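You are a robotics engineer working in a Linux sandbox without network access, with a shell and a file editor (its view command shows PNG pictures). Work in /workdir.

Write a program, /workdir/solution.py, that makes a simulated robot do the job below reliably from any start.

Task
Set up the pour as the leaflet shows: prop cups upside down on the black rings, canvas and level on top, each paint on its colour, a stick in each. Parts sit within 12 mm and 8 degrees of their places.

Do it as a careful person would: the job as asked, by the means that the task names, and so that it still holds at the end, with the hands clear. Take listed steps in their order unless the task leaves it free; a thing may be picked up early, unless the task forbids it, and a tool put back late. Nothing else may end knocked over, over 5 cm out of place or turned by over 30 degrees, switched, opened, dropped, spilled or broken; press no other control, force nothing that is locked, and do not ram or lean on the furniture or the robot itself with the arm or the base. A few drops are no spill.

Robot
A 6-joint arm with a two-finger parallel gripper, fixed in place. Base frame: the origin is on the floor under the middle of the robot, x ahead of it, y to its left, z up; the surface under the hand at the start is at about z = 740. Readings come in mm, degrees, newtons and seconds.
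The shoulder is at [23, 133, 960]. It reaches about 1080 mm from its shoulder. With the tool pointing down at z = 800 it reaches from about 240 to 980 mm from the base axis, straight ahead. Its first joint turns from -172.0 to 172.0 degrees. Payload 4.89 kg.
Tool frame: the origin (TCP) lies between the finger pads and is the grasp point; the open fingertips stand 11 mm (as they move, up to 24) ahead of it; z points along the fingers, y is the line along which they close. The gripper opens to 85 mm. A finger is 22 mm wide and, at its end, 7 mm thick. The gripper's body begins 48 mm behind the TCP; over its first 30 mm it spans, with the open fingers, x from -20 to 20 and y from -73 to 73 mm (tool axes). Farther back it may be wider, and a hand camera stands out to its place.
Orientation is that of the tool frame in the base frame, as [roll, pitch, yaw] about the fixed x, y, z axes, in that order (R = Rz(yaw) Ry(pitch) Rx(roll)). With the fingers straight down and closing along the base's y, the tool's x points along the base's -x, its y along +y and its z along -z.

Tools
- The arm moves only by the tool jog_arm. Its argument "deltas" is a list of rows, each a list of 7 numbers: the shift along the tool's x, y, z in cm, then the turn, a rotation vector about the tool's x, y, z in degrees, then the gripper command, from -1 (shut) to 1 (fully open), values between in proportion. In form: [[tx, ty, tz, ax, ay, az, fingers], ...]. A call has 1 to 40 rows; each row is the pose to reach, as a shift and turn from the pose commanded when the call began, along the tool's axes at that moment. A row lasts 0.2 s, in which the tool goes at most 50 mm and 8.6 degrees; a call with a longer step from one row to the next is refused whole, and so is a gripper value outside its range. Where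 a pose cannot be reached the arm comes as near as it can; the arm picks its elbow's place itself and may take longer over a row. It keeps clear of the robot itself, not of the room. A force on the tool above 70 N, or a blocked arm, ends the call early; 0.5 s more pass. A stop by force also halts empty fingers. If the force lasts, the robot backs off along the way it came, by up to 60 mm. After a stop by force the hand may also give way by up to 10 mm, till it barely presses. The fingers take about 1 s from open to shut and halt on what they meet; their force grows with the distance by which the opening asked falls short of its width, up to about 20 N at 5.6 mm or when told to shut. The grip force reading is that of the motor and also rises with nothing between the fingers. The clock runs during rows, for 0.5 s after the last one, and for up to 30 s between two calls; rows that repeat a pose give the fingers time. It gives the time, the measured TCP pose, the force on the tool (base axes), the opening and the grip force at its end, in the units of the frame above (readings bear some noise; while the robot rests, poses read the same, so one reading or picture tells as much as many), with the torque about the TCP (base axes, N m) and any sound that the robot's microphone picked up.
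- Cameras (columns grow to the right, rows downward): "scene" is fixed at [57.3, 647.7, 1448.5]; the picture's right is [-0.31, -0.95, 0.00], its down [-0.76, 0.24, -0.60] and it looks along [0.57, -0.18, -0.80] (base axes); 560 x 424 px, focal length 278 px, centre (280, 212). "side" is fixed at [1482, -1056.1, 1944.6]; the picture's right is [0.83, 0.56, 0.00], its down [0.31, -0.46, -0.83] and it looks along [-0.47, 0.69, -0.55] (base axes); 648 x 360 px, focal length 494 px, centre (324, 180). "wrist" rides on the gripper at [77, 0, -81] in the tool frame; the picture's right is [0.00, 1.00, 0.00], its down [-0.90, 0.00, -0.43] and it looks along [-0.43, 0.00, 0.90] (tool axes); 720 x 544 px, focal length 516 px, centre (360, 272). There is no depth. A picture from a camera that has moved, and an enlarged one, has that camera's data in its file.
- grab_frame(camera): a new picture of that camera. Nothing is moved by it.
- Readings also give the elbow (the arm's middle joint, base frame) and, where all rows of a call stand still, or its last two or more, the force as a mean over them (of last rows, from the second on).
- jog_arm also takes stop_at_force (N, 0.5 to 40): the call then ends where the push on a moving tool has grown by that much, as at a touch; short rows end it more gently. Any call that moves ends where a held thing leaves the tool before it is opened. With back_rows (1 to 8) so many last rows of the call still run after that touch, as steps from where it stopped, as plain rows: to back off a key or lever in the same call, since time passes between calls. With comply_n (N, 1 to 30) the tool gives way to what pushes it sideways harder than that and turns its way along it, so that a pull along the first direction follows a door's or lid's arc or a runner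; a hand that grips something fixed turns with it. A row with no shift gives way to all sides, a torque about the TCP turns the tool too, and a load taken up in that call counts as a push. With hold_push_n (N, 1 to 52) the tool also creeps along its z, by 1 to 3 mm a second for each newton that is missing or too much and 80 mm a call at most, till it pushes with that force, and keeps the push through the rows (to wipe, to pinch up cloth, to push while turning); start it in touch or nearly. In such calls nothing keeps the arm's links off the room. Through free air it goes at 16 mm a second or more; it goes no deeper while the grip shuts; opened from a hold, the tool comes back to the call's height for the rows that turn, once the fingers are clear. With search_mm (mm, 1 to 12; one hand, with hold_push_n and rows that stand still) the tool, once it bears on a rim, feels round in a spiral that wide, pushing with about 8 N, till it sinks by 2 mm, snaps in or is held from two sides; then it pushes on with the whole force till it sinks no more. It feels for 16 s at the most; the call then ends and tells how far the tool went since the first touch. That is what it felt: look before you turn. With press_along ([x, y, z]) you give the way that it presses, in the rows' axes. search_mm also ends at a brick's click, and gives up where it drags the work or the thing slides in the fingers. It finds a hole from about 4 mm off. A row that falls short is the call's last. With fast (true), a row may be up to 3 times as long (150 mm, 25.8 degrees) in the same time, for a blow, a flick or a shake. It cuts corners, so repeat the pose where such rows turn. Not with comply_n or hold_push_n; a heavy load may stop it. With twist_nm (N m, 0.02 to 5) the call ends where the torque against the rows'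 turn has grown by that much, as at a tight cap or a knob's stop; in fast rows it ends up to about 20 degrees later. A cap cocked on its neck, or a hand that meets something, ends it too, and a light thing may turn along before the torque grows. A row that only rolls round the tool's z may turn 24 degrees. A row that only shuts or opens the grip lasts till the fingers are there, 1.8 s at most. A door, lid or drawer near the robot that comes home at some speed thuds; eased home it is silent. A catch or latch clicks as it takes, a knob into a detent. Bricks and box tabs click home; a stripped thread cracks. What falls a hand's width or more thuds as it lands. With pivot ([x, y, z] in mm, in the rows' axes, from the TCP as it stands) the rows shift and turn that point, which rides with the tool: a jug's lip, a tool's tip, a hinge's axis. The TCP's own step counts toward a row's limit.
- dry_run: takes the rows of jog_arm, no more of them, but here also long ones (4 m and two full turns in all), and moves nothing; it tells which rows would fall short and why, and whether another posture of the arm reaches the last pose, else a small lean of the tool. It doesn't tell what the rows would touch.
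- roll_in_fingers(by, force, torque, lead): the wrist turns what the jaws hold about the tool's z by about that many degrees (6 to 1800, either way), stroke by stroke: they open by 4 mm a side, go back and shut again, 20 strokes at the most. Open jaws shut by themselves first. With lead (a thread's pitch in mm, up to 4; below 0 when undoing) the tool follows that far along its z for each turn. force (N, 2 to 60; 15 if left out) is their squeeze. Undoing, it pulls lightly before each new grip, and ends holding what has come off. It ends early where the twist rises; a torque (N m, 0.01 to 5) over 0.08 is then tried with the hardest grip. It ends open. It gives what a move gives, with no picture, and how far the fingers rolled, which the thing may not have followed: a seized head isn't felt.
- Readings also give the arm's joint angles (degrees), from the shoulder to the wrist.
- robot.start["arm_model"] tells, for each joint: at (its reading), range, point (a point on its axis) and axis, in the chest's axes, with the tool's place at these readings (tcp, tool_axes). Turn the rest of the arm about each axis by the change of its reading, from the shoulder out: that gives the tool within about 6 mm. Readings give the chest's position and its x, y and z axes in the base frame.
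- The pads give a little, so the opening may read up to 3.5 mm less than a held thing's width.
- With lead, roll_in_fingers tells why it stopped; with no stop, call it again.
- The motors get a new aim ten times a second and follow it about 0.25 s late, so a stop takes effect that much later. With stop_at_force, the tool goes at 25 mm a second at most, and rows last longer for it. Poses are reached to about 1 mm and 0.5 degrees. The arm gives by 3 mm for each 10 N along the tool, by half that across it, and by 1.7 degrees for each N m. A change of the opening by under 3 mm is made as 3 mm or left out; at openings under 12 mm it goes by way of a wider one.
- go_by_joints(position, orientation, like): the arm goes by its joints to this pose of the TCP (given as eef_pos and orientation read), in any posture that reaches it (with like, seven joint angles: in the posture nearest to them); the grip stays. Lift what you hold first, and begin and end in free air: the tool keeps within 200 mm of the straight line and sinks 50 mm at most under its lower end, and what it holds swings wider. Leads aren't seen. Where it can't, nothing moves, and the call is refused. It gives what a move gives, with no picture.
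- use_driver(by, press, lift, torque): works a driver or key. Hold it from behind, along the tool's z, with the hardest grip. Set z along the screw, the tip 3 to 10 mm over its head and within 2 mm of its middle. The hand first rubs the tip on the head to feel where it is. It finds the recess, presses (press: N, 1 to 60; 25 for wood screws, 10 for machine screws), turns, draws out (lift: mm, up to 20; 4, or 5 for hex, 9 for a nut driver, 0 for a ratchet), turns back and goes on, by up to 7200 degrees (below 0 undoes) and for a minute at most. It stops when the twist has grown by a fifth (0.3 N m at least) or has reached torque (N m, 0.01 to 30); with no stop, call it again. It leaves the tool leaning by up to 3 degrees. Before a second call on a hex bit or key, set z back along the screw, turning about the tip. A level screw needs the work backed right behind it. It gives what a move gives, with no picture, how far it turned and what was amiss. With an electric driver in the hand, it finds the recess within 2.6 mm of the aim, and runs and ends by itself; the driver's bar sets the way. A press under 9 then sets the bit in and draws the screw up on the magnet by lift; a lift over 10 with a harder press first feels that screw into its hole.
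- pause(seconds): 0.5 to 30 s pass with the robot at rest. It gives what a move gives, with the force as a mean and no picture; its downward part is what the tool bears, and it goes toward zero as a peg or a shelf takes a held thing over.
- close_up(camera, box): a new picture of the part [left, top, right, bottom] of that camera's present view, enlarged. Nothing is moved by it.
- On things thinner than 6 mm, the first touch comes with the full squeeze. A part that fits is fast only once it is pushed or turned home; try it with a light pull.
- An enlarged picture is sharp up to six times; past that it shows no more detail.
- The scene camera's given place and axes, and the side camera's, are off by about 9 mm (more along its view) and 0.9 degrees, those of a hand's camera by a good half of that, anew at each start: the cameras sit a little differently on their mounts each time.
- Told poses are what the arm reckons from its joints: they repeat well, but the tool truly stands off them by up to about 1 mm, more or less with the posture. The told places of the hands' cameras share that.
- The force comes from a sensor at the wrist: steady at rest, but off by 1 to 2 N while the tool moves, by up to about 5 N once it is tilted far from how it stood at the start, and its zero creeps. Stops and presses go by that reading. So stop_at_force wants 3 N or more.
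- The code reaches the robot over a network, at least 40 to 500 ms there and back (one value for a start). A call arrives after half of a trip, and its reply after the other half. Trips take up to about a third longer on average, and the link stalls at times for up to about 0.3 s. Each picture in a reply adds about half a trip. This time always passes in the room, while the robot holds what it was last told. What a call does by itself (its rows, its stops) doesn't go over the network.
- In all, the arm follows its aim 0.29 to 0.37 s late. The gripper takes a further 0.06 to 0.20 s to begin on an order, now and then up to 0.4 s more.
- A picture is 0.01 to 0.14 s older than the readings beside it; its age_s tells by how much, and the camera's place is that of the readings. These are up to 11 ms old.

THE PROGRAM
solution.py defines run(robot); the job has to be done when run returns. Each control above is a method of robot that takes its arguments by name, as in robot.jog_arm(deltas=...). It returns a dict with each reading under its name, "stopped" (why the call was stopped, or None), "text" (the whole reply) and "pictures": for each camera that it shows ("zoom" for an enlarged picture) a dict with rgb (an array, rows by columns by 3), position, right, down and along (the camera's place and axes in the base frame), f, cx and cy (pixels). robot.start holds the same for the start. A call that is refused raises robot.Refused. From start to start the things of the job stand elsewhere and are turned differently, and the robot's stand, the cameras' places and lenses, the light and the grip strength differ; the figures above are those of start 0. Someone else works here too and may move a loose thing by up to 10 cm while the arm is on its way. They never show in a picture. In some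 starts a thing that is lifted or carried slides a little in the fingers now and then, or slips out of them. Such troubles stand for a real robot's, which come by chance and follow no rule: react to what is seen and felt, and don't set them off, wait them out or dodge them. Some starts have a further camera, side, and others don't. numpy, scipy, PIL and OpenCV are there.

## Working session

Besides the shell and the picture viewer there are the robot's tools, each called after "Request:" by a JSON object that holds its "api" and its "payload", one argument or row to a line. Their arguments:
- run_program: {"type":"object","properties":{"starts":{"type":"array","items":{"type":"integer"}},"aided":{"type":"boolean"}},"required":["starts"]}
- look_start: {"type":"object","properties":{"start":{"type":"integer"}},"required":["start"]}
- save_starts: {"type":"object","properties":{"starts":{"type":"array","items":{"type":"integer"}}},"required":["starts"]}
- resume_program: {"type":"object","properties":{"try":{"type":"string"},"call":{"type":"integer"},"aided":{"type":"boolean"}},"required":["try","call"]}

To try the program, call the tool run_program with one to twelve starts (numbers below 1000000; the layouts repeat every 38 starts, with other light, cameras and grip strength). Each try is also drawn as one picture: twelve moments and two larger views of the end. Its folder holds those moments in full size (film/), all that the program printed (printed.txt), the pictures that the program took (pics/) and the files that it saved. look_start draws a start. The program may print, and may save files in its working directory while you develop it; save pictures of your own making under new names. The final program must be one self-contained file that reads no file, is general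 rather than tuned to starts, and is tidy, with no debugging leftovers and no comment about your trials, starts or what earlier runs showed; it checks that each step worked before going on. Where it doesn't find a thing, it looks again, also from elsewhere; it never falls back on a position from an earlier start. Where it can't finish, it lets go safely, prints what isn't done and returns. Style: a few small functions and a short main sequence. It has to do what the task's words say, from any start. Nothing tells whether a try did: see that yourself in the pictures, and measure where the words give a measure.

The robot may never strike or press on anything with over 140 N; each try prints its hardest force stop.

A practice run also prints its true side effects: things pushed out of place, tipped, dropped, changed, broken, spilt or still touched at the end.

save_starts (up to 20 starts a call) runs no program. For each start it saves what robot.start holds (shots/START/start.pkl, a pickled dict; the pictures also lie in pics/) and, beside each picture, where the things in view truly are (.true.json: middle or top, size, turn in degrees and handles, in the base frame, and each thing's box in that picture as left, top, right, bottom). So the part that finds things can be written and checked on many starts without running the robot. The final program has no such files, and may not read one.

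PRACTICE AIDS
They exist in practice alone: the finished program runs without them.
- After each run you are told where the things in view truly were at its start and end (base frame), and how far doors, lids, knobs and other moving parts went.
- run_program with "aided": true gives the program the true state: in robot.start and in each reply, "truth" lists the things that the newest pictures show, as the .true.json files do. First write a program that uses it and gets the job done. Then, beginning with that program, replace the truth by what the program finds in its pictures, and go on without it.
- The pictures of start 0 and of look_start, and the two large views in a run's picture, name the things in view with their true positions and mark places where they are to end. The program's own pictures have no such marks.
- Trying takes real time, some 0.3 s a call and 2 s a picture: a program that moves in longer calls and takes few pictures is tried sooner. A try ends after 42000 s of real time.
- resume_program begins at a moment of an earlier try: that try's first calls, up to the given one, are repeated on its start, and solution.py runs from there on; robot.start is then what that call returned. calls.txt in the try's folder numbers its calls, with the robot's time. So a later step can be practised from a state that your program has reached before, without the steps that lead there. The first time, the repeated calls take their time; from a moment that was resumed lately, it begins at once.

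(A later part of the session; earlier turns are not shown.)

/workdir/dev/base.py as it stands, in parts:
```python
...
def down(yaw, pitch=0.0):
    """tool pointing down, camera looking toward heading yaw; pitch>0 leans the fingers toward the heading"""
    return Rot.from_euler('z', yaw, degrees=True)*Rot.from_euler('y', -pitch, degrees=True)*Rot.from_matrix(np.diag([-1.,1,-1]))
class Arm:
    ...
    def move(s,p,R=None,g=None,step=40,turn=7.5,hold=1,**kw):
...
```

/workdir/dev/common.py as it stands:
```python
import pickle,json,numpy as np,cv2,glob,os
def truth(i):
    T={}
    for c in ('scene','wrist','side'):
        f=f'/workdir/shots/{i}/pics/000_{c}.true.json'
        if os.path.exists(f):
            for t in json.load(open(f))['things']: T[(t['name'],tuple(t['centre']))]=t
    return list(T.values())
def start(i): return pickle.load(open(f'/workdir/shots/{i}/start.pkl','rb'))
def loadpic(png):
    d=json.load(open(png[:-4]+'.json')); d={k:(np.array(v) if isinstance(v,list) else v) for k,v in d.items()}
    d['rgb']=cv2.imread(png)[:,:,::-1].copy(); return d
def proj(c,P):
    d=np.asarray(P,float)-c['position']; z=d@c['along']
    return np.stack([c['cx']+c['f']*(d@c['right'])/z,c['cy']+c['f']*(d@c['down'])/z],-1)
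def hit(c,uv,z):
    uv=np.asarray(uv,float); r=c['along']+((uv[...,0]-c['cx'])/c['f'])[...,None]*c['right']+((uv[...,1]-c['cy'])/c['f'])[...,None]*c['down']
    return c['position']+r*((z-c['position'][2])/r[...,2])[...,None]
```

```bash
cd /workdir && cat dev/base.py > solution.py; cat >> solution.py <<'E'

def aim(a,target,heading,elev,dist):
    """camera looks at target from dist, elev degrees below horizontal"""
    R=down(heading,90-elev-25.6)
    along=R.apply([-0.432,0,0.902])
    return a.move(np.array(target)-along*dist-R.apply([77,0,-81]),R)
def run(robot):
    a=Arm(robot)
    r=a.move([520,450,1100],down(45,0))
    r=a.move([680,420,930],down(45,20))
    robot.grab_frame(camera='wrist')
    robot.close_up(camera='wrist',box=[200,100,520,342])
    a.move([600,350,1000],down(45,0))
    aim(a,[806,240,800],45,50,260)
    robot.grab_frame(camera='wrist')
    a.move([750,200,1000],down(0,0))
    a.move([806,240,930],down(-45,0))
    robot.grab_frame(camera='wrist')
    a.move([797,124,1000],down(0,0))
    a.move([797,124,860],down(0,0))
    robot.grab_frame(camera='wrist')
    a.move([797,124,1050],down(0,0))
    a.move([400,600,1050],down(45,0))
    a.move([441,739,860],down(60,0))
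    robot.grab_frame(camera='wrist')
    a.move([400,600,1050],down(45,0))
    aim(a,[248,564,780],100,35,330)
    robot.grab_frame(camera='wrist')
E
```

```text
(no output)
```

Request:
{"api": "run_program", "payload": {
  "starts": [0]
}}

```text
start 0: the program ran to its end; ended at 33 s after 20 calls; force stops 0; side effects: none; picture: runs/005_start0/film.png
truly, at the start (base frame, mm): marked pouring tray middle [480.0, 392.0, 746.0], turned -53.0 degrees; empty prop cup middle [352.0, 653.0, 768.0], turned -44.0 degrees; empty prop cup middle [269.0, 738.0, 768.0], turned -51.0 degrees; empty prop cup middle [441.0, 739.0, 768.0], turned -45.0 degrees; empty prop cup middle [407.0, 865.0, 768.0], turned -79.0 degrees; oblong blank canvas middle [248.0, 564.0, 788.0], turned -44.0 degrees; pocket level middle [652.0, 511.0, 754.0], turned 111.0 degrees; pink banded cup middle [930.0, 258.0, 768.0], turned -115.0 degrees; short stir stick middle [765.0, 282.0, 803.0], turned -45.0 degrees; blue banded cup middle [770.0, -38.0, 768.0], turned 178.0 degrees; short stir stick middle [793.0, 253.0, 803.0], turned -45.0 degrees; purple banded cup middle [849.0, 317.0, 768.0], turned -25.0 degrees; short stir stick middle [819.0, 227.0, 803.0], turned 135.0 degrees; teal banded cup middle [797.0, 124.0, 768.0], turned 148.0 degrees; short stir stick middle [847.0, 199.0, 803.0], turned 135.0 degrees; stick holder middle [806.0, 240.0, 758.0], turned -45.0 degrees
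truly, at the end (base frame, mm): marked pouring tray middle [480.0, 392.0, 746.0], turned -53.0 degrees; empty prop cup middle [352.0, 653.0, 768.0], turned -44.0 degrees; empty prop cup middle [269.0, 738.0, 768.0], turned -51.0 degrees; empty prop cup middle [441.0, 739.0, 768.0], turned -45.0 degrees; empty prop cup middle [407.0, 865.0, 768.0], turned -79.0 degrees; oblong blank canvas middle [248.0, 564.0, 788.0], turned -44.0 degrees; pocket level middle [652.0, 511.0, 754.0], turned 111.0 degrees; pink banded cup middle [930.0, 258.0, 768.0], turned -115.0 degrees; blue banded cup middle [770.0, -38.0, 768.0], turned 178.0 degrees; purple banded cup middle [849.0, 317.0, 768.0], turned -25.0 degrees; teal banded cup middle [797.0, 124.0, 768.0], turned 148.0 degrees; canvas rest block middle [248.0, 564.0, 760.0], turned -44.0 degrees
```

```bash
cd /workdir && cat > dev/tile.py <<'E'
import sys,cv2,numpy as np
out,cols,w=sys.argv[1],int(sys.argv[2]),int(sys.argv[3])
ims=[]
for f in sys.argv[4:]:
    im=cv2.imread(f); im=cv2.resize(im,(w,int(w*im.shape[0]/im.shape[1])),interpolation=cv2.INTER_AREA)
    cv2.putText(im,f.split('/')[-1][:-4],(4,14),0,0.45,(0,255,0),1); ims.append(im)
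h=max(i.shape[0] for i in ims)
ims=[np.pad(i,((0,h-i.shape[0]),(0,0),(0,0))) for i in ims]
while len(ims)%cols: ims.append(ims[0]*0)
cv2.imwrite(out,np.vstack([np.hstack(ims[j:j+cols]) for j in range(0,len(ims),cols)]))
E
ls runs/005_start0/pics/*.png; python3 dev/tile.py dev/t.png 3 640 $(ls runs/005_start0/pics/*.png | grep -v 000_ | tail -6)
```

```text
runs/005_start0/pics/000_scene.png
runs/005_start0/pics/000_side.png
runs/005_start0/pics/000_wrist.png
runs/005_start0/pics/003_wrist.png
runs/005_start0/pics/004_zoom.png
runs/005_start0/pics/008_wrist.png
runs/005_start0/pics/012_wrist.png
runs/005_start0/pics/015_wrist.png
runs/005_start0/pics/021_wrist.png
runs/005_start0/pics/025_wrist.png
```

View /workdir/dev/t.png

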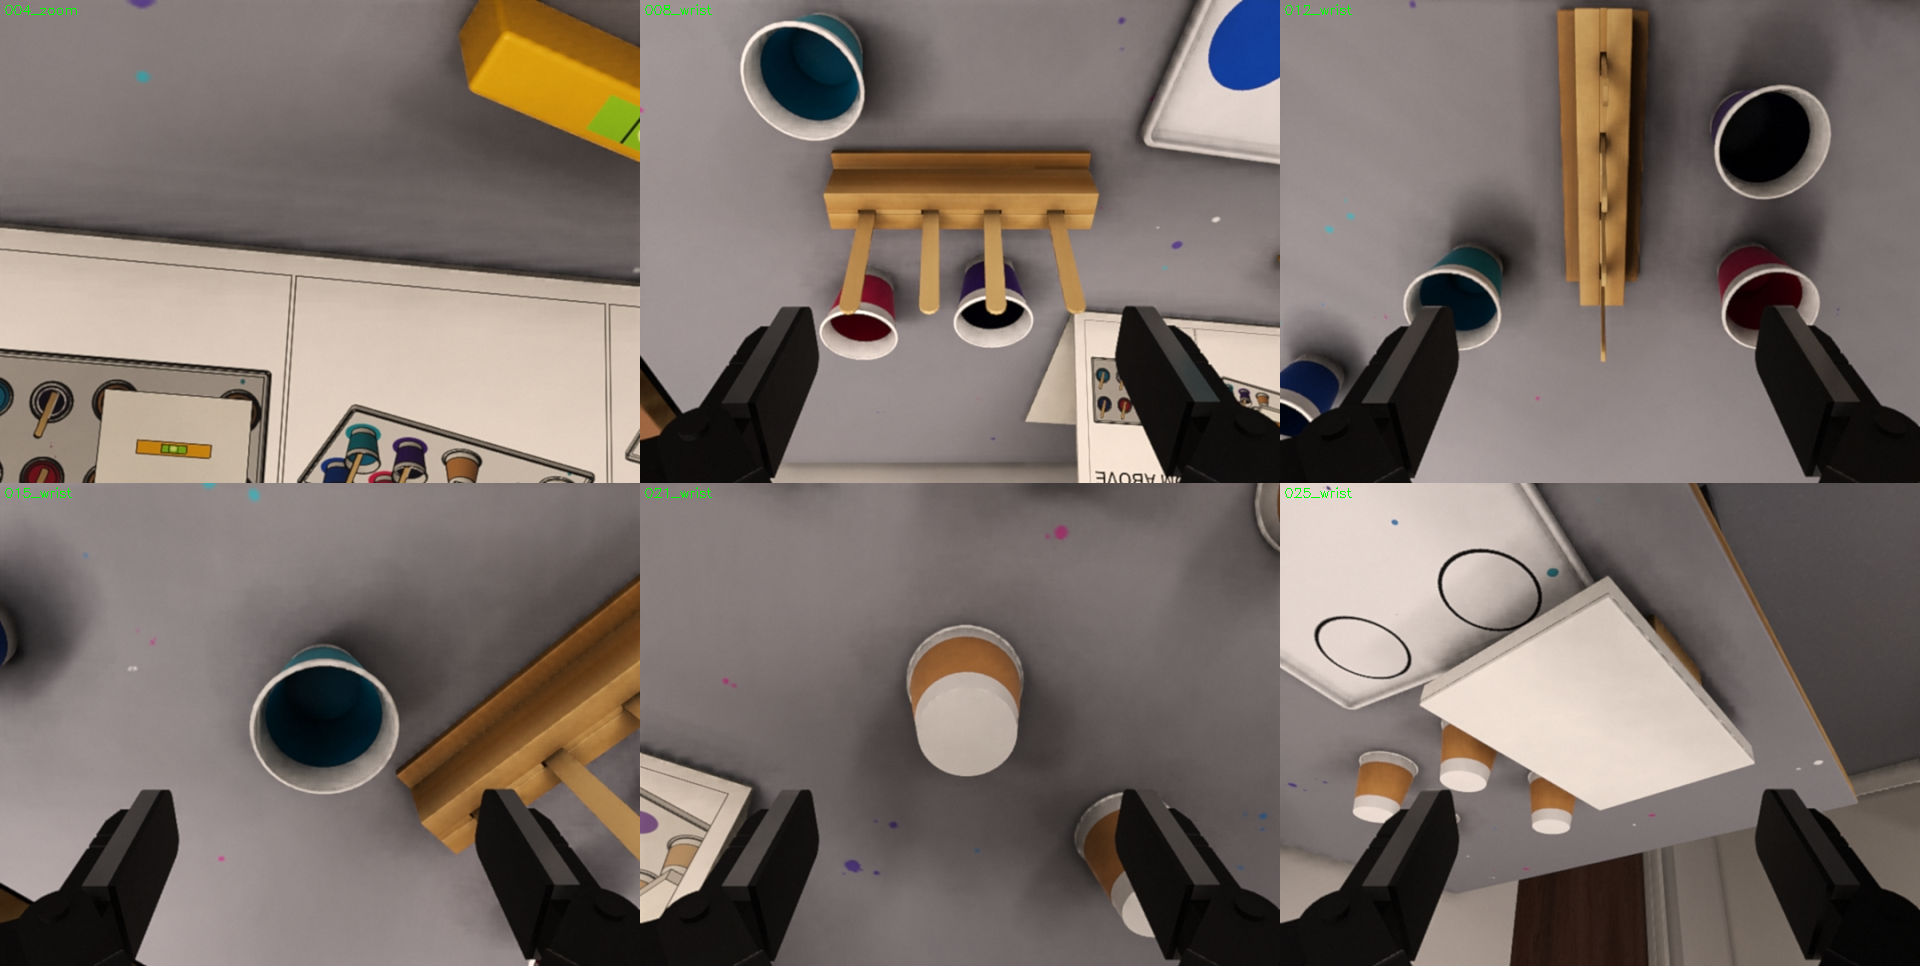

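```bash
cd /workdir && cat >> dev/base.py <<'E'

class Kin:
    def __init__(s,start):
        m=start['arm_model']; k=[0,1,3,4,5,6]
        s.at=np.array(m['at'])[k]; s.range=np.array(m['range'])[k]
        s.point=np.array(m['point'])[k]+start['chest position']; s.axis=np.array(m['axis'])[k]
        s.axis/=np.linalg.norm(s.axis,axis=1)[:,None]
        s.tcp=np.array(m['tcp'])+start['chest position']; s.R=Rot.from_matrix(np.array(m['tool_axes']).T).as_matrix()
    def fk(s,q):
        R=np.eye(3); t=np.zeros(3); P=[];A=[]
        Q=Rot.from_rotvec(s.axis*np.radians(q-s.at)[:,None]).as_matrix()
        for i in range(6):
            P.append(R@s.point[i]+t); A.append(R@s.axis[i])
            R=R@Q[i]; t=P[-1]-R@s.point[i]
        return R@s.tcp+t,R@s.R,np.array(P),np.array(A)
    def ik(s,p,R,q):
        q=np.array(q,float)
        for _ in range(60):
            t,M,P,A=s.fk(q)
            e=np.r_[(p-t)/300,Rot.from_matrix(R@M.T).as_rotvec()]
            if np.abs(e).max()<1e-3: return q
            J=np.vstack([np.cross(A,t-P).T/300,A.T])
            d=np.degrees(J.T@np.linalg.solve(J@J.T+1e-3*np.eye(6),e))
            q+=d*min(1,20/np.abs(d).max())
        return None
def side(heading,pitch,cam=1):
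    """tool z along heading, pitched down; y about vertical; camera to the left (cam=1) or right (-1)"""
    h,t=np.radians([heading,pitch])
    z=np.array([np.cos(h)*np.cos(t),np.sin(h)*np.cos(t),-np.sin(t)]); x=cam*np.array([-np.sin(h),np.cos(h),0])
    return Rot.from_matrix(np.c_[x,np.cross(z,x),z])
E
cat > dev/kin_test.py <<'E'
import sys; sys.path.insert(0,'/workdir/dev')
from common import *; from base import *
np.set_printoptions(precision=0,suppress=True,linewidth=200)
for i in range(38):
    K=Kin(start(i))
    T=truth(i); g=lambda n:[t for t in T if n in t['name']]
    tr=g('tray')[0]; cv=g('blank')[0]; yaw=tr['yaw']; yaw=yaw-180 if yaw>90 else yaw
    d=lambda a:np.array([np.cos(np.radians(a)),np.sin(np.radians(a)),0])
    out=[]
    for c,y in ((np.array(cv['centre'])-35*d(cv['yaw']+90),cv['yaw']),(np.array(tr['centre'])-80*d(yaw),yaw)):
        p=c-76*d(y+90); p[2]=815
        R=side(y+90,5,1).as_matrix()
        q=K.ik(p,R,[40,10,130,50,-90,90]); out.append(q)
        if q is not None: out.append(K.fk(q)[2][[3,4,5]].ravel())
    print(i,*out)
E
python3 dev/kin_test.py
```

```text
0 [  75.   32.  138.   74. -119.  273.] [129. 288. 936.   6. 320. 936.  73. 382. 827.] [ 38.  31. 142.  78. -91. -90.] [264. 171. 936. 185. 270. 936. 258. 325. 827.]
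1 [  88.   45.  100.   48. -141.  -84.] [ 73. 524. 935. -54. 529. 935.  25. 575. 827.] [  57.   38.  119.   61. -107.  -88.] [284. 351. 936. 178. 421. 936. 251. 476. 827.]
2 [  94.   39.  116.   53. -155.  -79.] [  23.  430.  934. -103.  422.  934.  -14.  447.  827.] [ 34.  30. 145.  80. -79. 269.] [261. 141. 936. 191. 247. 936. 254. 313. 827.]
3 [  91.   37.  122.   60. -144.  -83.] [ 44. 399. 935. -82. 396. 935.  -3. 441. 827.] [ 36.  30. 145.  81. -86. -90.] [254. 147. 936. 180. 251. 936. 249. 309. 827.]
4 [  75.   32.  136.   72. -121.  273.] [133. 299. 936.  10. 332. 936.  79. 392. 827.] [ 29.  31. 141.  77. -76. 269.] [295. 137. 936. 234. 249. 936. 299. 312. 827.]
5 [  85.   33.  132.   69. -127.  274.] [ 81. 333. 935. -46. 343. 935.  20. 406. 827.] [ 43.  31. 143.  79. -88. 270.] [242. 181. 936. 155. 273. 936. 220. 338. 827.]
6 [ 60.  30. 149.  84. -97. 271.] [164. 192. 936.  54. 256. 936. 110. 328. 827.] [ 15.  30. 148.  82. -56. 267.] [278.  65. 936. 246. 188. 935. 301. 260. 827.]
7 [  69.   34.  129.   68. -104.  271.] [180. 332. 936.  61. 378. 936. 115. 451. 827.] [ 39.  37. 122.  63. -86. 270.] [366. 255. 936. 286. 354. 936. 352. 416. 827.]
8 [ 105.   50.   94.   18. -171.  -54.] [ -91.  533.  917. -214.  500.  917. -106.  480.  827.] [  53.   30.  147.   82. -102.  271.] [194. 188. 936.  92. 264. 936. 162. 323. 827.]
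9 [  70.   31.  142.   78. -110.  272.] [143. 252. 936.  23. 295. 936.  84. 362. 827.] [ 30.  31. 140.  76. -84. -90.] [298. 148. 936. 234. 258. 936. 307. 312. 827.]
10 [  79.   35.  126.   66. -118.  273.] [122. 365. 936.  -3. 389. 936.  58. 457. 827.] [ 48.  34. 130.  69. -97. 271.] [287. 263. 936. 192. 348. 936. 261. 407. 827.]
11 [  76.   38.  120.   62. -114.  272.] [151. 400. 936.  28. 431. 936.  87. 500. 827.] [ 44.  35. 127.  67. -87. 270.] [316. 257. 936. 228. 349. 936. 289. 416. 827.]
12 [  73.   33.  135.   72. -120.  273.] [144. 304. 936.  22. 340. 936.  92. 399. 827.] [ 26.  31. 141.  77. -68. 268.] [300. 125. 936. 245. 239. 936. 303. 309. 827.]
13 [  94.   34.  130.   67. -128.  274.] [  26.  347.  935. -101.  337.  935.  -44.  409.  827.] [ 29.  31. 139.  75. -64. 268.] [304. 146. 936. 242. 257. 936. 289. 334. 827.]
14 [  89.   37.  121.   61. -134.  275.] [ 62. 400. 935. -65. 402. 935.   6. 459. 827.] [  53.   32.  136.   73. -105.  -89.] [240. 252. 936. 138. 328. 936. 211. 382. 827.]
15 [  97.   42.  108.   47. -157.  -78.] [  -4.  477.  933. -131.  462.  934.  -41.  488.  827.] [  44.   33.  135.   72. -102.  -89.] [280. 225. 936. 191. 316. 936. 269. 363. 827.]
16 [ 109.   54.   82.   18. -169.  -63.] [-152.  579.  925. -272.  536.  925. -169.  541.  827.] [ 46.  30. 151.  86. -84. 269.] [201. 154. 936. 110. 243. 936. 165. 315. 827.]
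17 [  93.   45.  101.   49. -139.  276.] [  27.  517.  935. -100.  510.  935.  -28.  566.  827.] [  56.   35.  127.   67. -105.  271.] [257. 303. 936. 152. 375. 936. 222. 433. 827.]
18 [  83.   39.  115.   58. -128.  274.] [107. 437. 935. -19. 453. 935.  50. 512. 827.] [ 41.  36. 124.  65. -90. 270.] [342. 256. 936. 259. 352. 936. 327. 412. 827.]
19 [  89.   35.  127.   66. -126.  274.] [ 61. 362. 935. -66. 365. 935.  -5. 433. 827.] [ 49.  32. 138.  75. -96. 271.] [247. 224. 936. 151. 308. 936. 218. 369. 827.]
20 [  99.   57.   75.   13. -170.  -61.] [ -49.  637.  923. -175.  617.  923.  -72.  599.  827.] [  54.   34.  130.   69. -104.  -89.] [258. 286. 936. 155. 361. 936. 226. 417. 827.]
21 [  71.   31.  142.   78. -111.  272.] [139. 254. 936.  19. 295. 935.  80. 362. 827.] [ 24.  31. 141.  77. -68. 268.] [305. 119. 936. 253. 234. 936. 313. 302. 827.]
22 [  95.   43.  105.   50. -145.  -83.] [  14.  496.  935. -113.  486.  935.  -34.  533.  827.] [ 42.  32. 136.  73. -85. 270.] [284. 210. 936. 200. 304. 936. 261. 372. 827.]
23 [  84.   36.  124.   63. -138.  -84.] [ 91. 380. 935. -36. 393. 935.  44. 439. 827.] [ 33.  32. 137.  74. -79. 269.] [309. 168. 936. 241. 275. 936. 305. 339. 827.]
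24 [  90.   38.  118.   59. -138.  276.] [ 51. 422. 935. -76. 421. 935.  -2. 475. 827.] [ 41.  33. 133.  71. -85. 270.] [302. 221. 936. 219. 316. 936. 281. 382. 827.]
25 [ 102.   39.  117.   54. -153.  -80.] [ -35.  418.  934. -160.  391.  934.  -77.  434.  827.] [ 41.  30. 145.  80. -79. 269.] [242. 167. 936. 158. 263. 936. 213. 336. 827.]
26 [  99.   39.  117.   56. -149.  -81.] [ -13.  421.  935. -138.  401.  935.  -58.  447.  827.] [ 20.  31. 156.  92. -64. 268.] [217.  63. 936. 174. 183. 936. 234. 251. 827.]
27 [  82.   36.  123.   62. -140.  -84.] [108. 388. 935. -18. 406. 935.  65. 445. 827.] [ 20.  32. 137.  73. -60. 267.] [340. 111. 936. 296. 230. 936. 351. 303. 827.]
28 [  76.   33.  134.   70. -125.  274.] [131. 314. 936.   8. 344. 936.  80. 399. 827.] [ 21.  32. 136.  73. -64. 268.] [343. 116. 936. 298. 234. 936. 357. 304. 827.]
29 [  77.   32.  137.   73. -110.  272.] [121. 297. 936.  -3. 326. 936.  49. 400. 827.] [ 32.  30. 146.  81. -68. 268.] [261. 132. 936. 195. 240. 936. 245. 316. 827.]
30 [  91.   34.  130.   66. -139.  276.] [ 46. 345. 935. -81. 342. 935.  -7. 396. 827.] [ 11.  30. 154.  88. -57. 267.] [244.  41. 935. 221. 166. 935. 282. 233. 827.]
31 [  86.   38.  120.   61. -126.  274.] [ 82. 410. 935. -45. 419. 935.  19. 484. 827.] [  58.   40.  114.   58. -113.  -88.] [290. 380. 936. 182. 448. 936. 259. 497. 827.]
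32 [ 100.   43.  106.   48. -152.  -81.] [ -36.  482.  934. -161.  459.  934.  -79.  502.  827.] [ 52.  31. 141.  77. -97. 271.] [224. 220. 936. 124. 298. 936. 189. 362. 827.]
33 [  82.   40.  113.   57. -127.  274.] [112. 446. 935. -13. 463. 935.  55. 522. 827.] [ 43.  40. 114.  58. -87. 270.] [381. 312. 936. 294. 404. 936. 356. 470. 827.]
34 [  92.   49.   91.   37. -158.  -77.] [ 37. 570. 933. -90. 567. 933.   3. 582. 827.] [ 48.  35. 127.  67. -94. 270.] [301. 276. 936. 207. 362. 936. 273. 424. 827.]
35 [  75.   34.  131.   69. -124.  273.] [142. 327. 936.  19. 360. 936.  91. 415. 827.] [ 14.  31. 141.  76. -59. 267.] [322.  75. 936. 290. 198. 936. 349. 267. 827.]
36 [  83.   36.  124.   64. -115.  272.] [103. 385. 936. -23. 401. 936.  30. 475. 827.] [ 39.  32. 136.  73. -79. 269.] [296. 199. 936. 217. 298. 936. 274. 369. 827.]
37 [  83.   32.  136.   72. -122.  273.] [ 92. 307. 935. -34. 323. 935.  27. 391. 827.] [ 35.  32. 138.  75. -79. 269.] [294. 175. 936. 220. 279. 936. 282. 345. 827.]
```

```bash
cd /workdir && cat >> dev/base.py <<'E'

def G(gap): return float(np.clip(gap/42.5-1,-1,1))
def d3(a): return np.array([np.cos(np.radians(a)),np.sin(np.radians(a)),0])
UP=np.array([0,0,1.])
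def show(tag,r): print(tag,'p',r['eef_pos'],'o',r['orientation'],'F',r['contact_force'],'T',r['torque'],'gap',r['finger_gap'],'gf',r['grasp_force'],'q',r['joint angles'],r['stopped'] or '',r.get('sound',''))
def things(r,n): return [t for t in r['truth'] if n in t['name']]
def tell(robot,n,cam='scene'):
    r=robot.grab_frame(camera=cam); print('   truth',[(t['name'][:8],t['centre'],t['yaw'],t['tilt']) for t in things(r,n)]); return r
E
cat dev/base.py > solution.py; cat >> solution.py <<'E'

def run(robot):
    a=Arm(robot); S=robot.start
    print(type(S['truth']), S['truth'][:1] if isinstance(S['truth'],list) else S['truth'].keys())
    r=a.move([520,450,1100],down(45,0))
    r=a.move([560,480,1000],down(45,30),hold=3)
    robot.close_up(camera='wrist',box=[15,160,175,281])
    robot.close_up(camera='wrist',box=[160,180,320,301])
    robot.close_up(camera='wrist',box=[295,175,455,296])
    tr=things(S,'tray')[0]; y=tr['yaw']; y=y-180 if y>90 else y
    at=lambda u,v:np.array(tr['centre'])*[1,1,0]+u*d3(y)+v*d3(y+90)
    rings=[at(1.5,-56),at(1.5,56),at(-162,56),at(-162,-56)]
    for c,ring,sq in zip(things(S,'prop'),rings,(41,39,36,0)):
        p=np.array(c['centre'])*[1,1,0]
        a.move(p+UP*900,down(50),G(62))
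        show('at',a.move(p+UP*793,step=20))
        show('grip',a.move(a.p,g=G(sq),hold=4))
        show('lift',a.move(p+UP*900,step=20))
        robot.grab_frame(camera='wrist')
        a.move(ring+UP*900,down(y+90))
        a.move(ring+UP*803,step=20)
        show('touch',a.move(ring+UP*788,step=1,stop_at_force=3))
        show('open',a.move(a.p,g=G(58),hold=3))
        a.move(ring+UP*900,step=20)
        tell(robot,'prop')
E
```

```text
(no output)
```

Request:
{"api": "run_program", "payload": {
  "starts": [0],
  "aided": true
}}

```text
start 0: the program ran to its end; ended at 91 s after 49 calls; force stops 0; side effects: none; picture: runs/006_start0/film.png
truly, at the start (base frame, mm): marked pouring tray middle [480.0, 392.0, 746.0], turned -53.0 degrees; empty prop cup middle [352.0, 653.0, 768.0], turned -44.0 degrees; empty prop cup middle [269.0, 738.0, 768.0], turned -51.0 degrees; empty prop cup middle [441.0, 739.0, 768.0], turned -45.0 degrees; empty prop cup middle [407.0, 865.0, 768.0], turned -79.0 degrees; oblong blank canvas middle [248.0, 564.0, 788.0], turned -44.0 degrees; pocket level middle [652.0, 511.0, 754.0], turned 111.0 degrees; pink banded cup middle [930.0, 258.0, 768.0], turned -115.0 degrees; short stir stick middle [765.0, 282.0, 803.0], turned -45.0 degrees; blue banded cup middle [770.0, -38.0, 768.0], turned 178.0 degrees; short stir stick middle [793.0, 253.0, 803.0], turned -45.0 degrees; purple banded cup middle [849.0, 317.0, 768.0], turned -25.0 degrees; short stir stick middle [819.0, 227.0, 803.0], turned 135.0 degrees; teal banded cup middle [797.0, 124.0, 768.0], turned 148.0 degrees; short stir stick middle [847.0, 199.0, 803.0], turned 135.0 degrees; stick holder middle [806.0, 240.0, 758.0], turned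 -45.0 degrees
truly, at the end (base frame, mm): marked pouring tray middle [480.0, 392.0, 746.0], turned -53.0 degrees; empty prop cup middle [353.0, 652.0, 768.0], turned -48.0 degrees; empty prop cup middle [268.0, 737.0, 768.0], turned -54.0 degrees; empty prop cup middle [492.0, 763.0, 768.0], turned -46.0 degrees; empty prop cup middle [407.0, 865.0, 768.0], turned -79.0 degrees; oblong blank canvas middle [229.0, 582.0, 788.0], turned -41.0 degrees; pocket level middle [652.0, 511.0, 754.0], turned 111.0 degrees; pink banded cup middle [930.0, 258.0, 768.0], turned -115.0 degrees; blue banded cup middle [770.0, -38.0, 768.0], turned 178.0 degrees; purple banded cup middle [849.0, 317.0, 768.0], turned -25.0 degrees; teal banded cup middle [797.0, 124.0, 768.0], turned 148.0 degrees
3, 90.1, -6.8]  
open p [526.2, 424.5, 788.0] o [-179.9, -0.1, -143.1] F [-0.3, -0.3, 0.5] T [0.05, -0.05, 0.02] gap 58.1 gf 0.1 q [30.1, 34.7, 0.0, 100.8, 135.3, 90.1, -6.8]  
   truth [('empty pr', [353.0, 652.0, 768.0], -48.0, 180), ('empty pr', [268.0, 737.0, 768.0], -54.0, 180), ('empty pr', [441.0, 739.0, 768.0], -45.0, 180), ('empty pr', [407.0, 865.0, 768.0], -79.0, 180)]
at p [440.7, 738.9, 792.1] o [-179.9, 0.0, -130.1] F [-0.1, 0.0, 0.2] T [0.01, -0.02, 0.01] gap 61.9 gf 0.1 q [53.5, 57.8, 0.0, 55.2, 112.9, 90.1, 3.6]  
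grip p [440.7, 738.9, 792.1] o [-179.9, 0.0, -130.1] F [0.0, -0.2, 0.2] T [0.03, 0.0, -0.02] gap 36.0 gf 0.1 q [53.5, 57.8, 0.0, 55.2, 112.9, 90.1, 3.6]  
lift p [440.8, 739.2, 899.5] o [-179.9, 0.0, -130.1] F [0.0, -0.5, -0.2] T [0.07, -0.02, 0.0] gap 36.0 gf 0.1 q [53.5, 52.3, 0.0, 49.2, 101.6, 90.1, 3.6]  
touch p [427.7, 555.3, 787.7] o [179.8, 0.1, -142.9] F [0.1, 0.0, 0.3] T [0.01, -0.01, 0.01] gap 36.0 gf 0.1 q [44.8, 38.2, 0.0, 94.3, 132.6, 89.9, 7.7]  
open p [427.7, 555.3, 787.7] o [179.8, 0.1, -142.9] F [0.1, 0.0, 0.2] T [0.01, 0.0, 0.01] gap 58.1 gf 0.0 q [44.8, 38.2, 0.0, 94.3, 132.6, 89.9, 7.7]  
   truth [('empty pr', [353.0, 652.0, 768.0], -48.0, 180), ('empty pr', [268.0, 737.0, 768.0], -54.0, 180), ('empty pr', [492.0, 763.0, 768.0], -46.0, 180), ('empty pr', [407.0, 865.0, 768.0], -79.0, 180)]
stopped None [407. 865. 900.] [408.5, 837.7, 899.1]
stopped None [407. 865. 793.] [406.8, 853.8, 828.4]
at p [406.8, 853.8, 828.4] o [179.7, 0.5, -131.2] F [0.0, -0.2, -0.1] T [0.03, -0.01, 0.0] gap 61.9 gf 0.0 q [59.5, 81.5, 0.0, 1.6, 83.7, 89.8, 10.7]  
grip p [406.8, 853.9, 828.6] o [179.7, 0.5, -131.2] F [-0.1, -0.3, 0.0] T [0.04, -0.04, 0.01] gap 0.0 gf 14.7 q [59.5, 81.5, 0.0, 1.6, 83.7, 89.8, 10.7]  
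stopped None [407. 865. 900.] [405.7, 853.7, 836.5]
lift p [405.7, 853.7, 836.5] o [179.7, 0.6, -131.2] F [-0.4, 0.1, 0.0] T [-0.01, -0.06, 0.01] gap 0.0 gf 14.0 q [59.5, 81.2, 0.0, 1.2, 83.0, 89.8, 10.8]  
touch p [339.2, 487.7, 788.2] o [179.7, 0.1, -142.6] F [-0.4, 0.0, -0.1] T [0.01, -0.06, 0.02] gap 0.0 gf 14.5 q [46.3, 27.9, 0.0, 113.3, 141.4, 89.7, 8.9]  
open p [338.3, 487.9, 788.4] o [179.7, 0.1, -143.1] F [0.1, -0.2, -0.1] T [0.02, -0.02, 0.01] gap 57.5 gf 0.0 q [46.4, 27.9, 0.0, 113.3, 141.4, 89.7, 9.4]  
   truth [('empty pr', [353.0, 652.0, 768.0], -48.0, 180), ('empty pr', [268.0, 737.0, 768.0], -54.0, 180), ('empty pr', [492.0, 763.0, 768.0], -46.0, 180), ('empty pr', [407.0, 865.0, 768.0], -79.0, 180)]
```

```bash
cd /workdir && cut -c1-230 runs/006_start0/printed.txt | head -16; ls runs/006_start0/pics/*.png | tr '\n' ' '; python3 - <<'E'
import cv2,numpy as np,glob
Z=sorted(glob.glob('/workdir/runs/006_start0/pics/*zoom.png'))
W=sorted(glob.glob('/workdir/runs/006_start0/pics/*wrist.png'))[1:4]
cv2.imwrite('/workdir/dev/t.png',np.vstack([np.hstack([cv2.imread(z)[::-1,::-1] for z in Z]),np.hstack([cv2.imread(z) for z in W])]))
E
```

```text
<class 'list'> [{'name': 'marked pouring tray', 'centre': [480.0, 392.0, 746.0], 'size': [420.0, 240.0, 12.0], 'yaw': -53.0, 'tilt': 0, 'foot_top_z': [740.0, 752.0]}]
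at p [352.8, 653.2, 792.5] o [-179.9, 0.1, -130.0] F [-0.1, 0.2, 0.5] T [-0.01, -0.03, 0.01] gap 62.6 gf 0.1 q [55.1, 43.0, 0.0, 84.0, 127.1, 90.1, 5.1]  
stopped stopped in row 5: the held thing left the tool; the commanded pose is now the measured one [352. 653. 793.] [352.8, 653.1, 792.7]
grip p [352.8, 653.1, 792.7] o [-179.9, 0.1, -130.0] F [-0.2, 0.3, 0.7] T [-0.02, -0.04, 0.01] gap 47.6 gf 0.9 q [55.1, 43.0, 0.0, 84.0, 127.1, 90.1, 5.1] stopped in row 5: the held thing left the tool; the commanded pose is now t
stopped stopped in row 5: the held thing left the tool; the commanded pose is now the measured one [352. 653. 900.] [351.4, 653.4, 878.7]
lift p [351.4, 653.4, 878.7] o [-179.9, 0.4, -130.0] F [-0.1, 0.0, 0.6] T [0.0, 0.0, 0.0] gap 42.2 gf 0.0 q [55.2, 36.6, 0.0, 80.9, 118.0, 90.1, 5.2] stopped in row 5: the held thing left the tool; the commanded pose is now the me
touch p [436.4, 357.5, 787.8] o [-180.0, 0.1, -142.9] F [0.2, -0.2, 0.1] T [0.04, 0.03, 0.0] gap 40.8 gf 0.0 q [28.6, 24.0, 0.0, 120.4, 144.5, 90.0, -8.6]  
open p [436.4, 357.5, 787.8] o [-180.0, 0.1, -142.9] F [0.1, 0.1, 0.1] T [0.0, 0.02, 0.0] gap 58.1 gf 0.0 q [28.6, 24.0, 0.0, 120.4, 144.5, 90.0, -8.6]  
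   truth [('empty pr', [353.0, 652.0, 768.0], -48.0, 180), ('empty pr', [269.0, 738.0, 768.0], -51.0, 180), ('empty pr', [441.0, 739.0, 768.0], -45.0, 180), ('empty pr', [407.0, 865.0, 768.0], -79.0, 180)]
at p [269.1, 738.0, 793.0] o [-179.9, 0.2, -130.2] F [0.1, 0.1, 0.5] T [0.0, 0.0, 0.02] gap 61.9 gf 0.1 q [64.2, 48.9, 0.0, 72.6, 121.6, 90.2, 14.3]  
stopped stopped in row 5: the held thing left the tool; the commanded pose is now the measured one [269. 738. 793.] [269.1, 738.0, 793.4]
grip p [269.1, 738.0, 793.4] o [-179.9, 0.2, -130.2] F [-0.1, -0.1, 0.1] T [0.03, -0.03, 0.01] gap 41.5 gf 4.7 q [64.2, 48.9, 0.0, 72.6, 121.6, 90.2, 14.3] stopped in row 5: the held thing left the tool; the commanded pose is now 
stopped stopped in row 4: the held thing left the tool; the commanded pose is now the measured one [269. 738. 900.] [269.1, 737.9, 861.7]
lift p [269.1, 737.9, 861.7] o [-179.9, 0.4, -130.2] F [-0.1, 0.2, 0.5] T [-0.02, -0.04, -0.03] gap 43.2 gf 0.7 q [64.2, 44.3, 0.0, 70.1, 114.7, 90.2, 14.3] stopped in row 4: the held thing left the tool; the commanded pose is now
touch p [526.2, 424.5, 788.0] o [-179.9, -0.1, -143.1] F [-0.2, 0.0, 0.5] T [0.01, -0.05, 0.02] gap 39.1 gf 0.1 q [30.1, 34.7, 0.0, 100.8, 135.3, 90.1, -6.8]  
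open p [526.2, 424.5, 788.0] o [-179.9, -0.1, -143.1] F [-0.3, -0.3, 0.5] T [0.05, -0.05, 0.02] gap 58.1 gf 0.1 q [30.1, 34.7, 0.0, 100.8, 135.3, 90.1, -6.8]  
runs/006_start0/pics/000_scene.png runs/006_start0/pics/000_side.png runs/006_start0/pics/000_wrist.png runs/006_start0/pics/003_zoom.png runs/006_start0/pics/004_zoom.png runs/006_start0/pics/005_zoom.png runs/006_start0/pics/012_wrist.png runs/006_start0/pics/019_scene.png runs/006_start0/pics/025_wrist.png runs/006_start0/pics/033_scene.png runs/006_start0/pics/039_wrist.png runs/006_start0/pics/047_scene.png runs/006_start0/pics/053_wrist.png runs/006_start0/pics/061_scene.png 
```

View /workdir/dev/t.png

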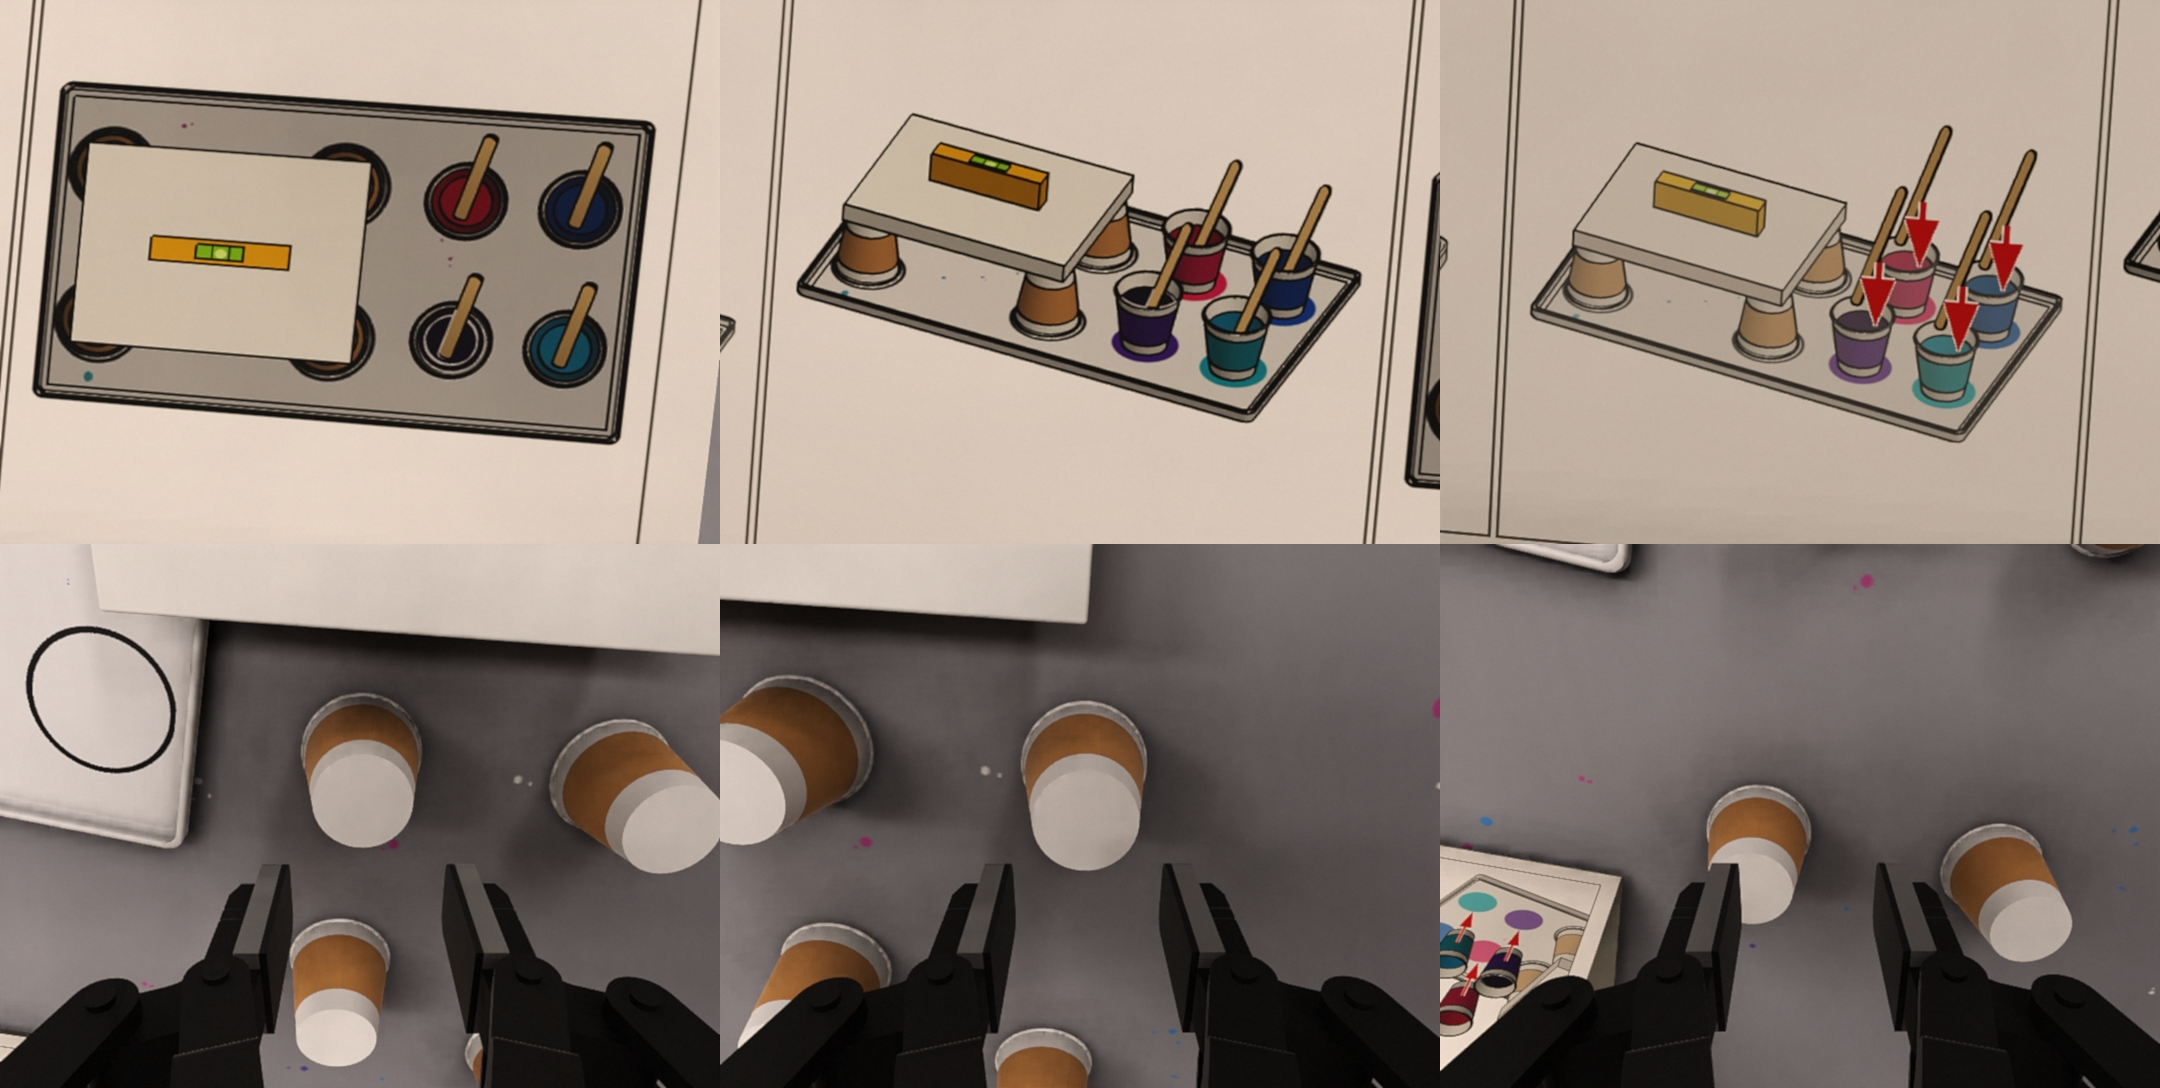

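```bash
cd /workdir && cat dev/base.py > solution.py; cat >> solution.py <<'E'

def run(robot):
    a=Arm(robot); S=robot.start
    r=a.move([420,550,1000],down(45,0))
    for c,(z,sqs) in zip(things(S,'prop')[:3],((793,(48,45,42,39,36,33)),(793,(0,)),(780,(50,44,40,36)))):
        p=np.array(c['centre'])*[1,1,0]
        a.move(p+UP*880,down(50),G(62))
        t=things(tell(robot,'prop','wrist'),'prop'); p=min((np.array(x['centre'])*[1,1,0] for x in t),key=lambda x:np.linalg.norm(x-p))
        a.move(p+UP*880,down(50),G(62))
        show('at',a.move(p+UP*z,step=20))
        for sq in sqs:
            r=a.move(a.p,g=G(sq),hold=0); show('grip %d'%sq,r)
            show('  wait',robot.pause(seconds=0.6))
        print(r['text'])
        robot.grab_frame(camera='wrist')
        for dz in (3,6,12,25,50):
            show('lift',a.move(p+UP*(z+dz),step=5))
        tell(robot,'prop','wrist')
        show('touch',a.move(p+UP*(z+5),step=10))
        show('touch',a.move(p+UP*(z-5),step=1,stop_at_force=3))
        show('open',a.move(a.p,g=G(58),hold=3))
        a.move(p+UP*900,step=20)
E
```

```text
(no output)
```

Request:
{"api": "run_program", "payload": {
  "starts": [0],
  "aided": true
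}}

```text
start 0: the program ran to its end; ended at 94 s after 68 calls; force stops 0; side effects: pour prop2 broken; picture: runs/007_start0/film.png
truly, at the start (base frame, mm): marked pouring tray middle [480.0, 392.0, 746.0], turned -53.0 degrees; empty prop cup middle [352.0, 653.0, 768.0], turned -44.0 degrees; empty prop cup middle [269.0, 738.0, 768.0], turned -51.0 degrees; empty prop cup middle [441.0, 739.0, 768.0], turned -45.0 degrees; empty prop cup middle [407.0, 865.0, 768.0], turned -79.0 degrees; oblong blank canvas middle [248.0, 564.0, 788.0], turned -44.0 degrees; pocket level middle [652.0, 511.0, 754.0], turned 111.0 degrees; pink banded cup middle [930.0, 258.0, 768.0], turned -115.0 degrees; short stir stick middle [765.0, 282.0, 803.0], turned -45.0 degrees; blue banded cup middle [770.0, -38.0, 768.0], turned 178.0 degrees; short stir stick middle [793.0, 253.0, 803.0], turned -45.0 degrees; purple banded cup middle [849.0, 317.0, 768.0], turned -25.0 degrees; short stir stick middle [819.0, 227.0, 803.0], turned 135.0 degrees; teal banded cup middle [797.0, 124.0, 768.0], turned 148.0 degrees; short stir stick middle [847.0, 199.0, 803.0], turned 135.0 degrees; stick holder middle [806.0, 240.0, 758.0], turned -45.0 degrees
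truly, at the end (base frame, mm): marked pouring tray middle [480.0, 392.0, 746.0], turned -53.0 degrees; empty prop cup middle [352.0, 653.0, 768.0], turned -45.0 degrees; empty prop cup middle [269.0, 738.0, 768.0], turned -53.0 degrees; empty prop cup middle [441.0, 740.0, 768.0], turned -46.0 degrees; empty prop cup middle [407.0, 865.0, 768.0], turned -79.0 degrees; oblong blank canvas middle [248.0, 564.0, 788.0], turned -44.0 degrees; pocket level middle [652.0, 511.0, 754.0], turned 111.0 degrees; pink banded cup middle [930.0, 258.0, 768.0], turned -115.0 degrees; blue banded cup middle [770.0, -38.0, 768.0], turned 178.0 degrees; purple banded cup middle [849.0, 317.0, 768.0], turned -25.0 degrees; teal banded cup middle [797.0, 124.0, 768.0], turned 148.0 degrees; leaflet middle [774.0, 626.0, 873.0], turned -52.0 degrees
3.0] T [-0.01, -0.04, 0.01] gap 38.8 gf 7.4 q [53.5, 58.4, 0.0, 55.6, 114.2, 90.0, 3.2]  
  wait p [441.0, 739.5, 781.4] o [180.0, 0.2, -129.8] F [0.3, -0.4, 2.9] T [0.05, -0.02, 0.0] gap 38.8 gf 7.6 q [53.5, 58.4, 0.0, 55.6, 114.2, 90.0, 3.2]  
t: 77.8
eef_pos: [441.0, 739.5, 781.4]
orientation: [179.9, 0.2, -129.8]
contact_force: [-0.5, 0.3, 3.0]
mean force: [-0.23, -0.11, 2.79]
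torque: [-0.01, -0.04, 0.01]
finger_gap: 38.8
grasp_force: 7.4
joint angles: [53.5, 58.4, 0.0, 55.6, 114.2, 90.0, 3.2]
elbow: [270.1, 295.0, 1181.9]
joints allow a turn about the tool's z of: [170.0, -170.0]
chest position: [-0.1, -0.1, 960.1]
chest axes: [[1.0, 0.0, 0.0], [0.0, 1.0, 0.0001], [0.0, -0.0001, 1.0]]
lift p [441.0, 739.5, 783.0] o [179.9, 0.2, -129.8] F [0.2, 0.0, 0.4] T [0.01, 0.01, -0.01] gap 38.4 gf 6.6 q [53.5, 58.3, 0.0, 55.5, 114.0, 90.0, 3.2]  
lift p [441.0, 739.5, 786.4] o [179.9, 0.2, -129.8] F [0.2, -0.1, -0.6] T [0.04, 0.0, -0.01] gap 38.4 gf 6.7 q [53.5, 58.1, 0.0, 55.4, 113.7, 90.0, 3.2]  
lift p [441.1, 739.5, 792.5] o [179.9, 0.2, -129.8] F [-0.3, 0.2, -0.5] T [-0.01, -0.07, -0.01] gap 38.4 gf 7.2 q [53.5, 57.7, 0.0, 55.3, 113.2, 90.0, 3.2]  
lift p [441.0, 739.7, 805.7] o [179.9, 0.2, -129.8] F [-0.4, -0.4, -0.4] T [0.06, -0.07, -0.01] gap 38.4 gf 6.8 q [53.5, 56.9, 0.0, 54.8, 111.9, 90.0, 3.2]  
lift p [441.1, 739.6, 830.3] o [179.9, 0.2, -129.8] F [-0.2, -0.2, -0.5] T [0.06, -0.03, -0.01] gap 38.4 gf 6.8 q [53.5, 55.4, 0.0, 53.8, 109.4, 90.0, 3.2]  
   truth [('empty pr', [352.0, 653.0, 768.0], -45.0, 180), ('empty pr', [269.0, 738.0, 768.0], -53.0, 180), ('empty pr', [441.0, 740.0, 817.0], -46.0, 180), ('empty pr', [407.0, 865.0, 768.0], -79.0, 180)]
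touch p [441.2, 739.6, 785.6] o [179.9, 0.2, -129.8] F [-0.1, 0.1, 0.3] T [-0.01, -0.03, 0.03] gap 38.4 gf 6.8 q [53.5, 58.1, 0.0, 55.5, 113.8, 90.0, 3.2]  
stopped stopped in row 7: the force on the tool changed by as much as was asked; the commanded pose now lies on the row's line, as far along as the tool got [441. 739. 775.] [441.4, 739.6, 781.4]
touch p [441.4, 739.6, 781.4] o [179.9, 0.2, -129.8] F [-0.2, 0.0, 0.2] T [0.0, -0.05, 0.02] gap 38.4 gf 7.1 q [53.5, 58.5, 0.0, 55.5, 114.2, 90.0, 3.2] stopped in row 7: the force on the tool changed by as much as was asked; the commanded pose now lies on the row's line, as far along as the tool got 
open p [441.4, 739.6, 781.4] o [179.9, 0.2, -129.8] F [-0.1, 0.2, 0.2] T [-0.02, -0.04, 0.02] gap 58.1 gf 0.0 q [53.4, 58.5, 0.0, 55.5, 114.2, 90.0, 3.2]
```

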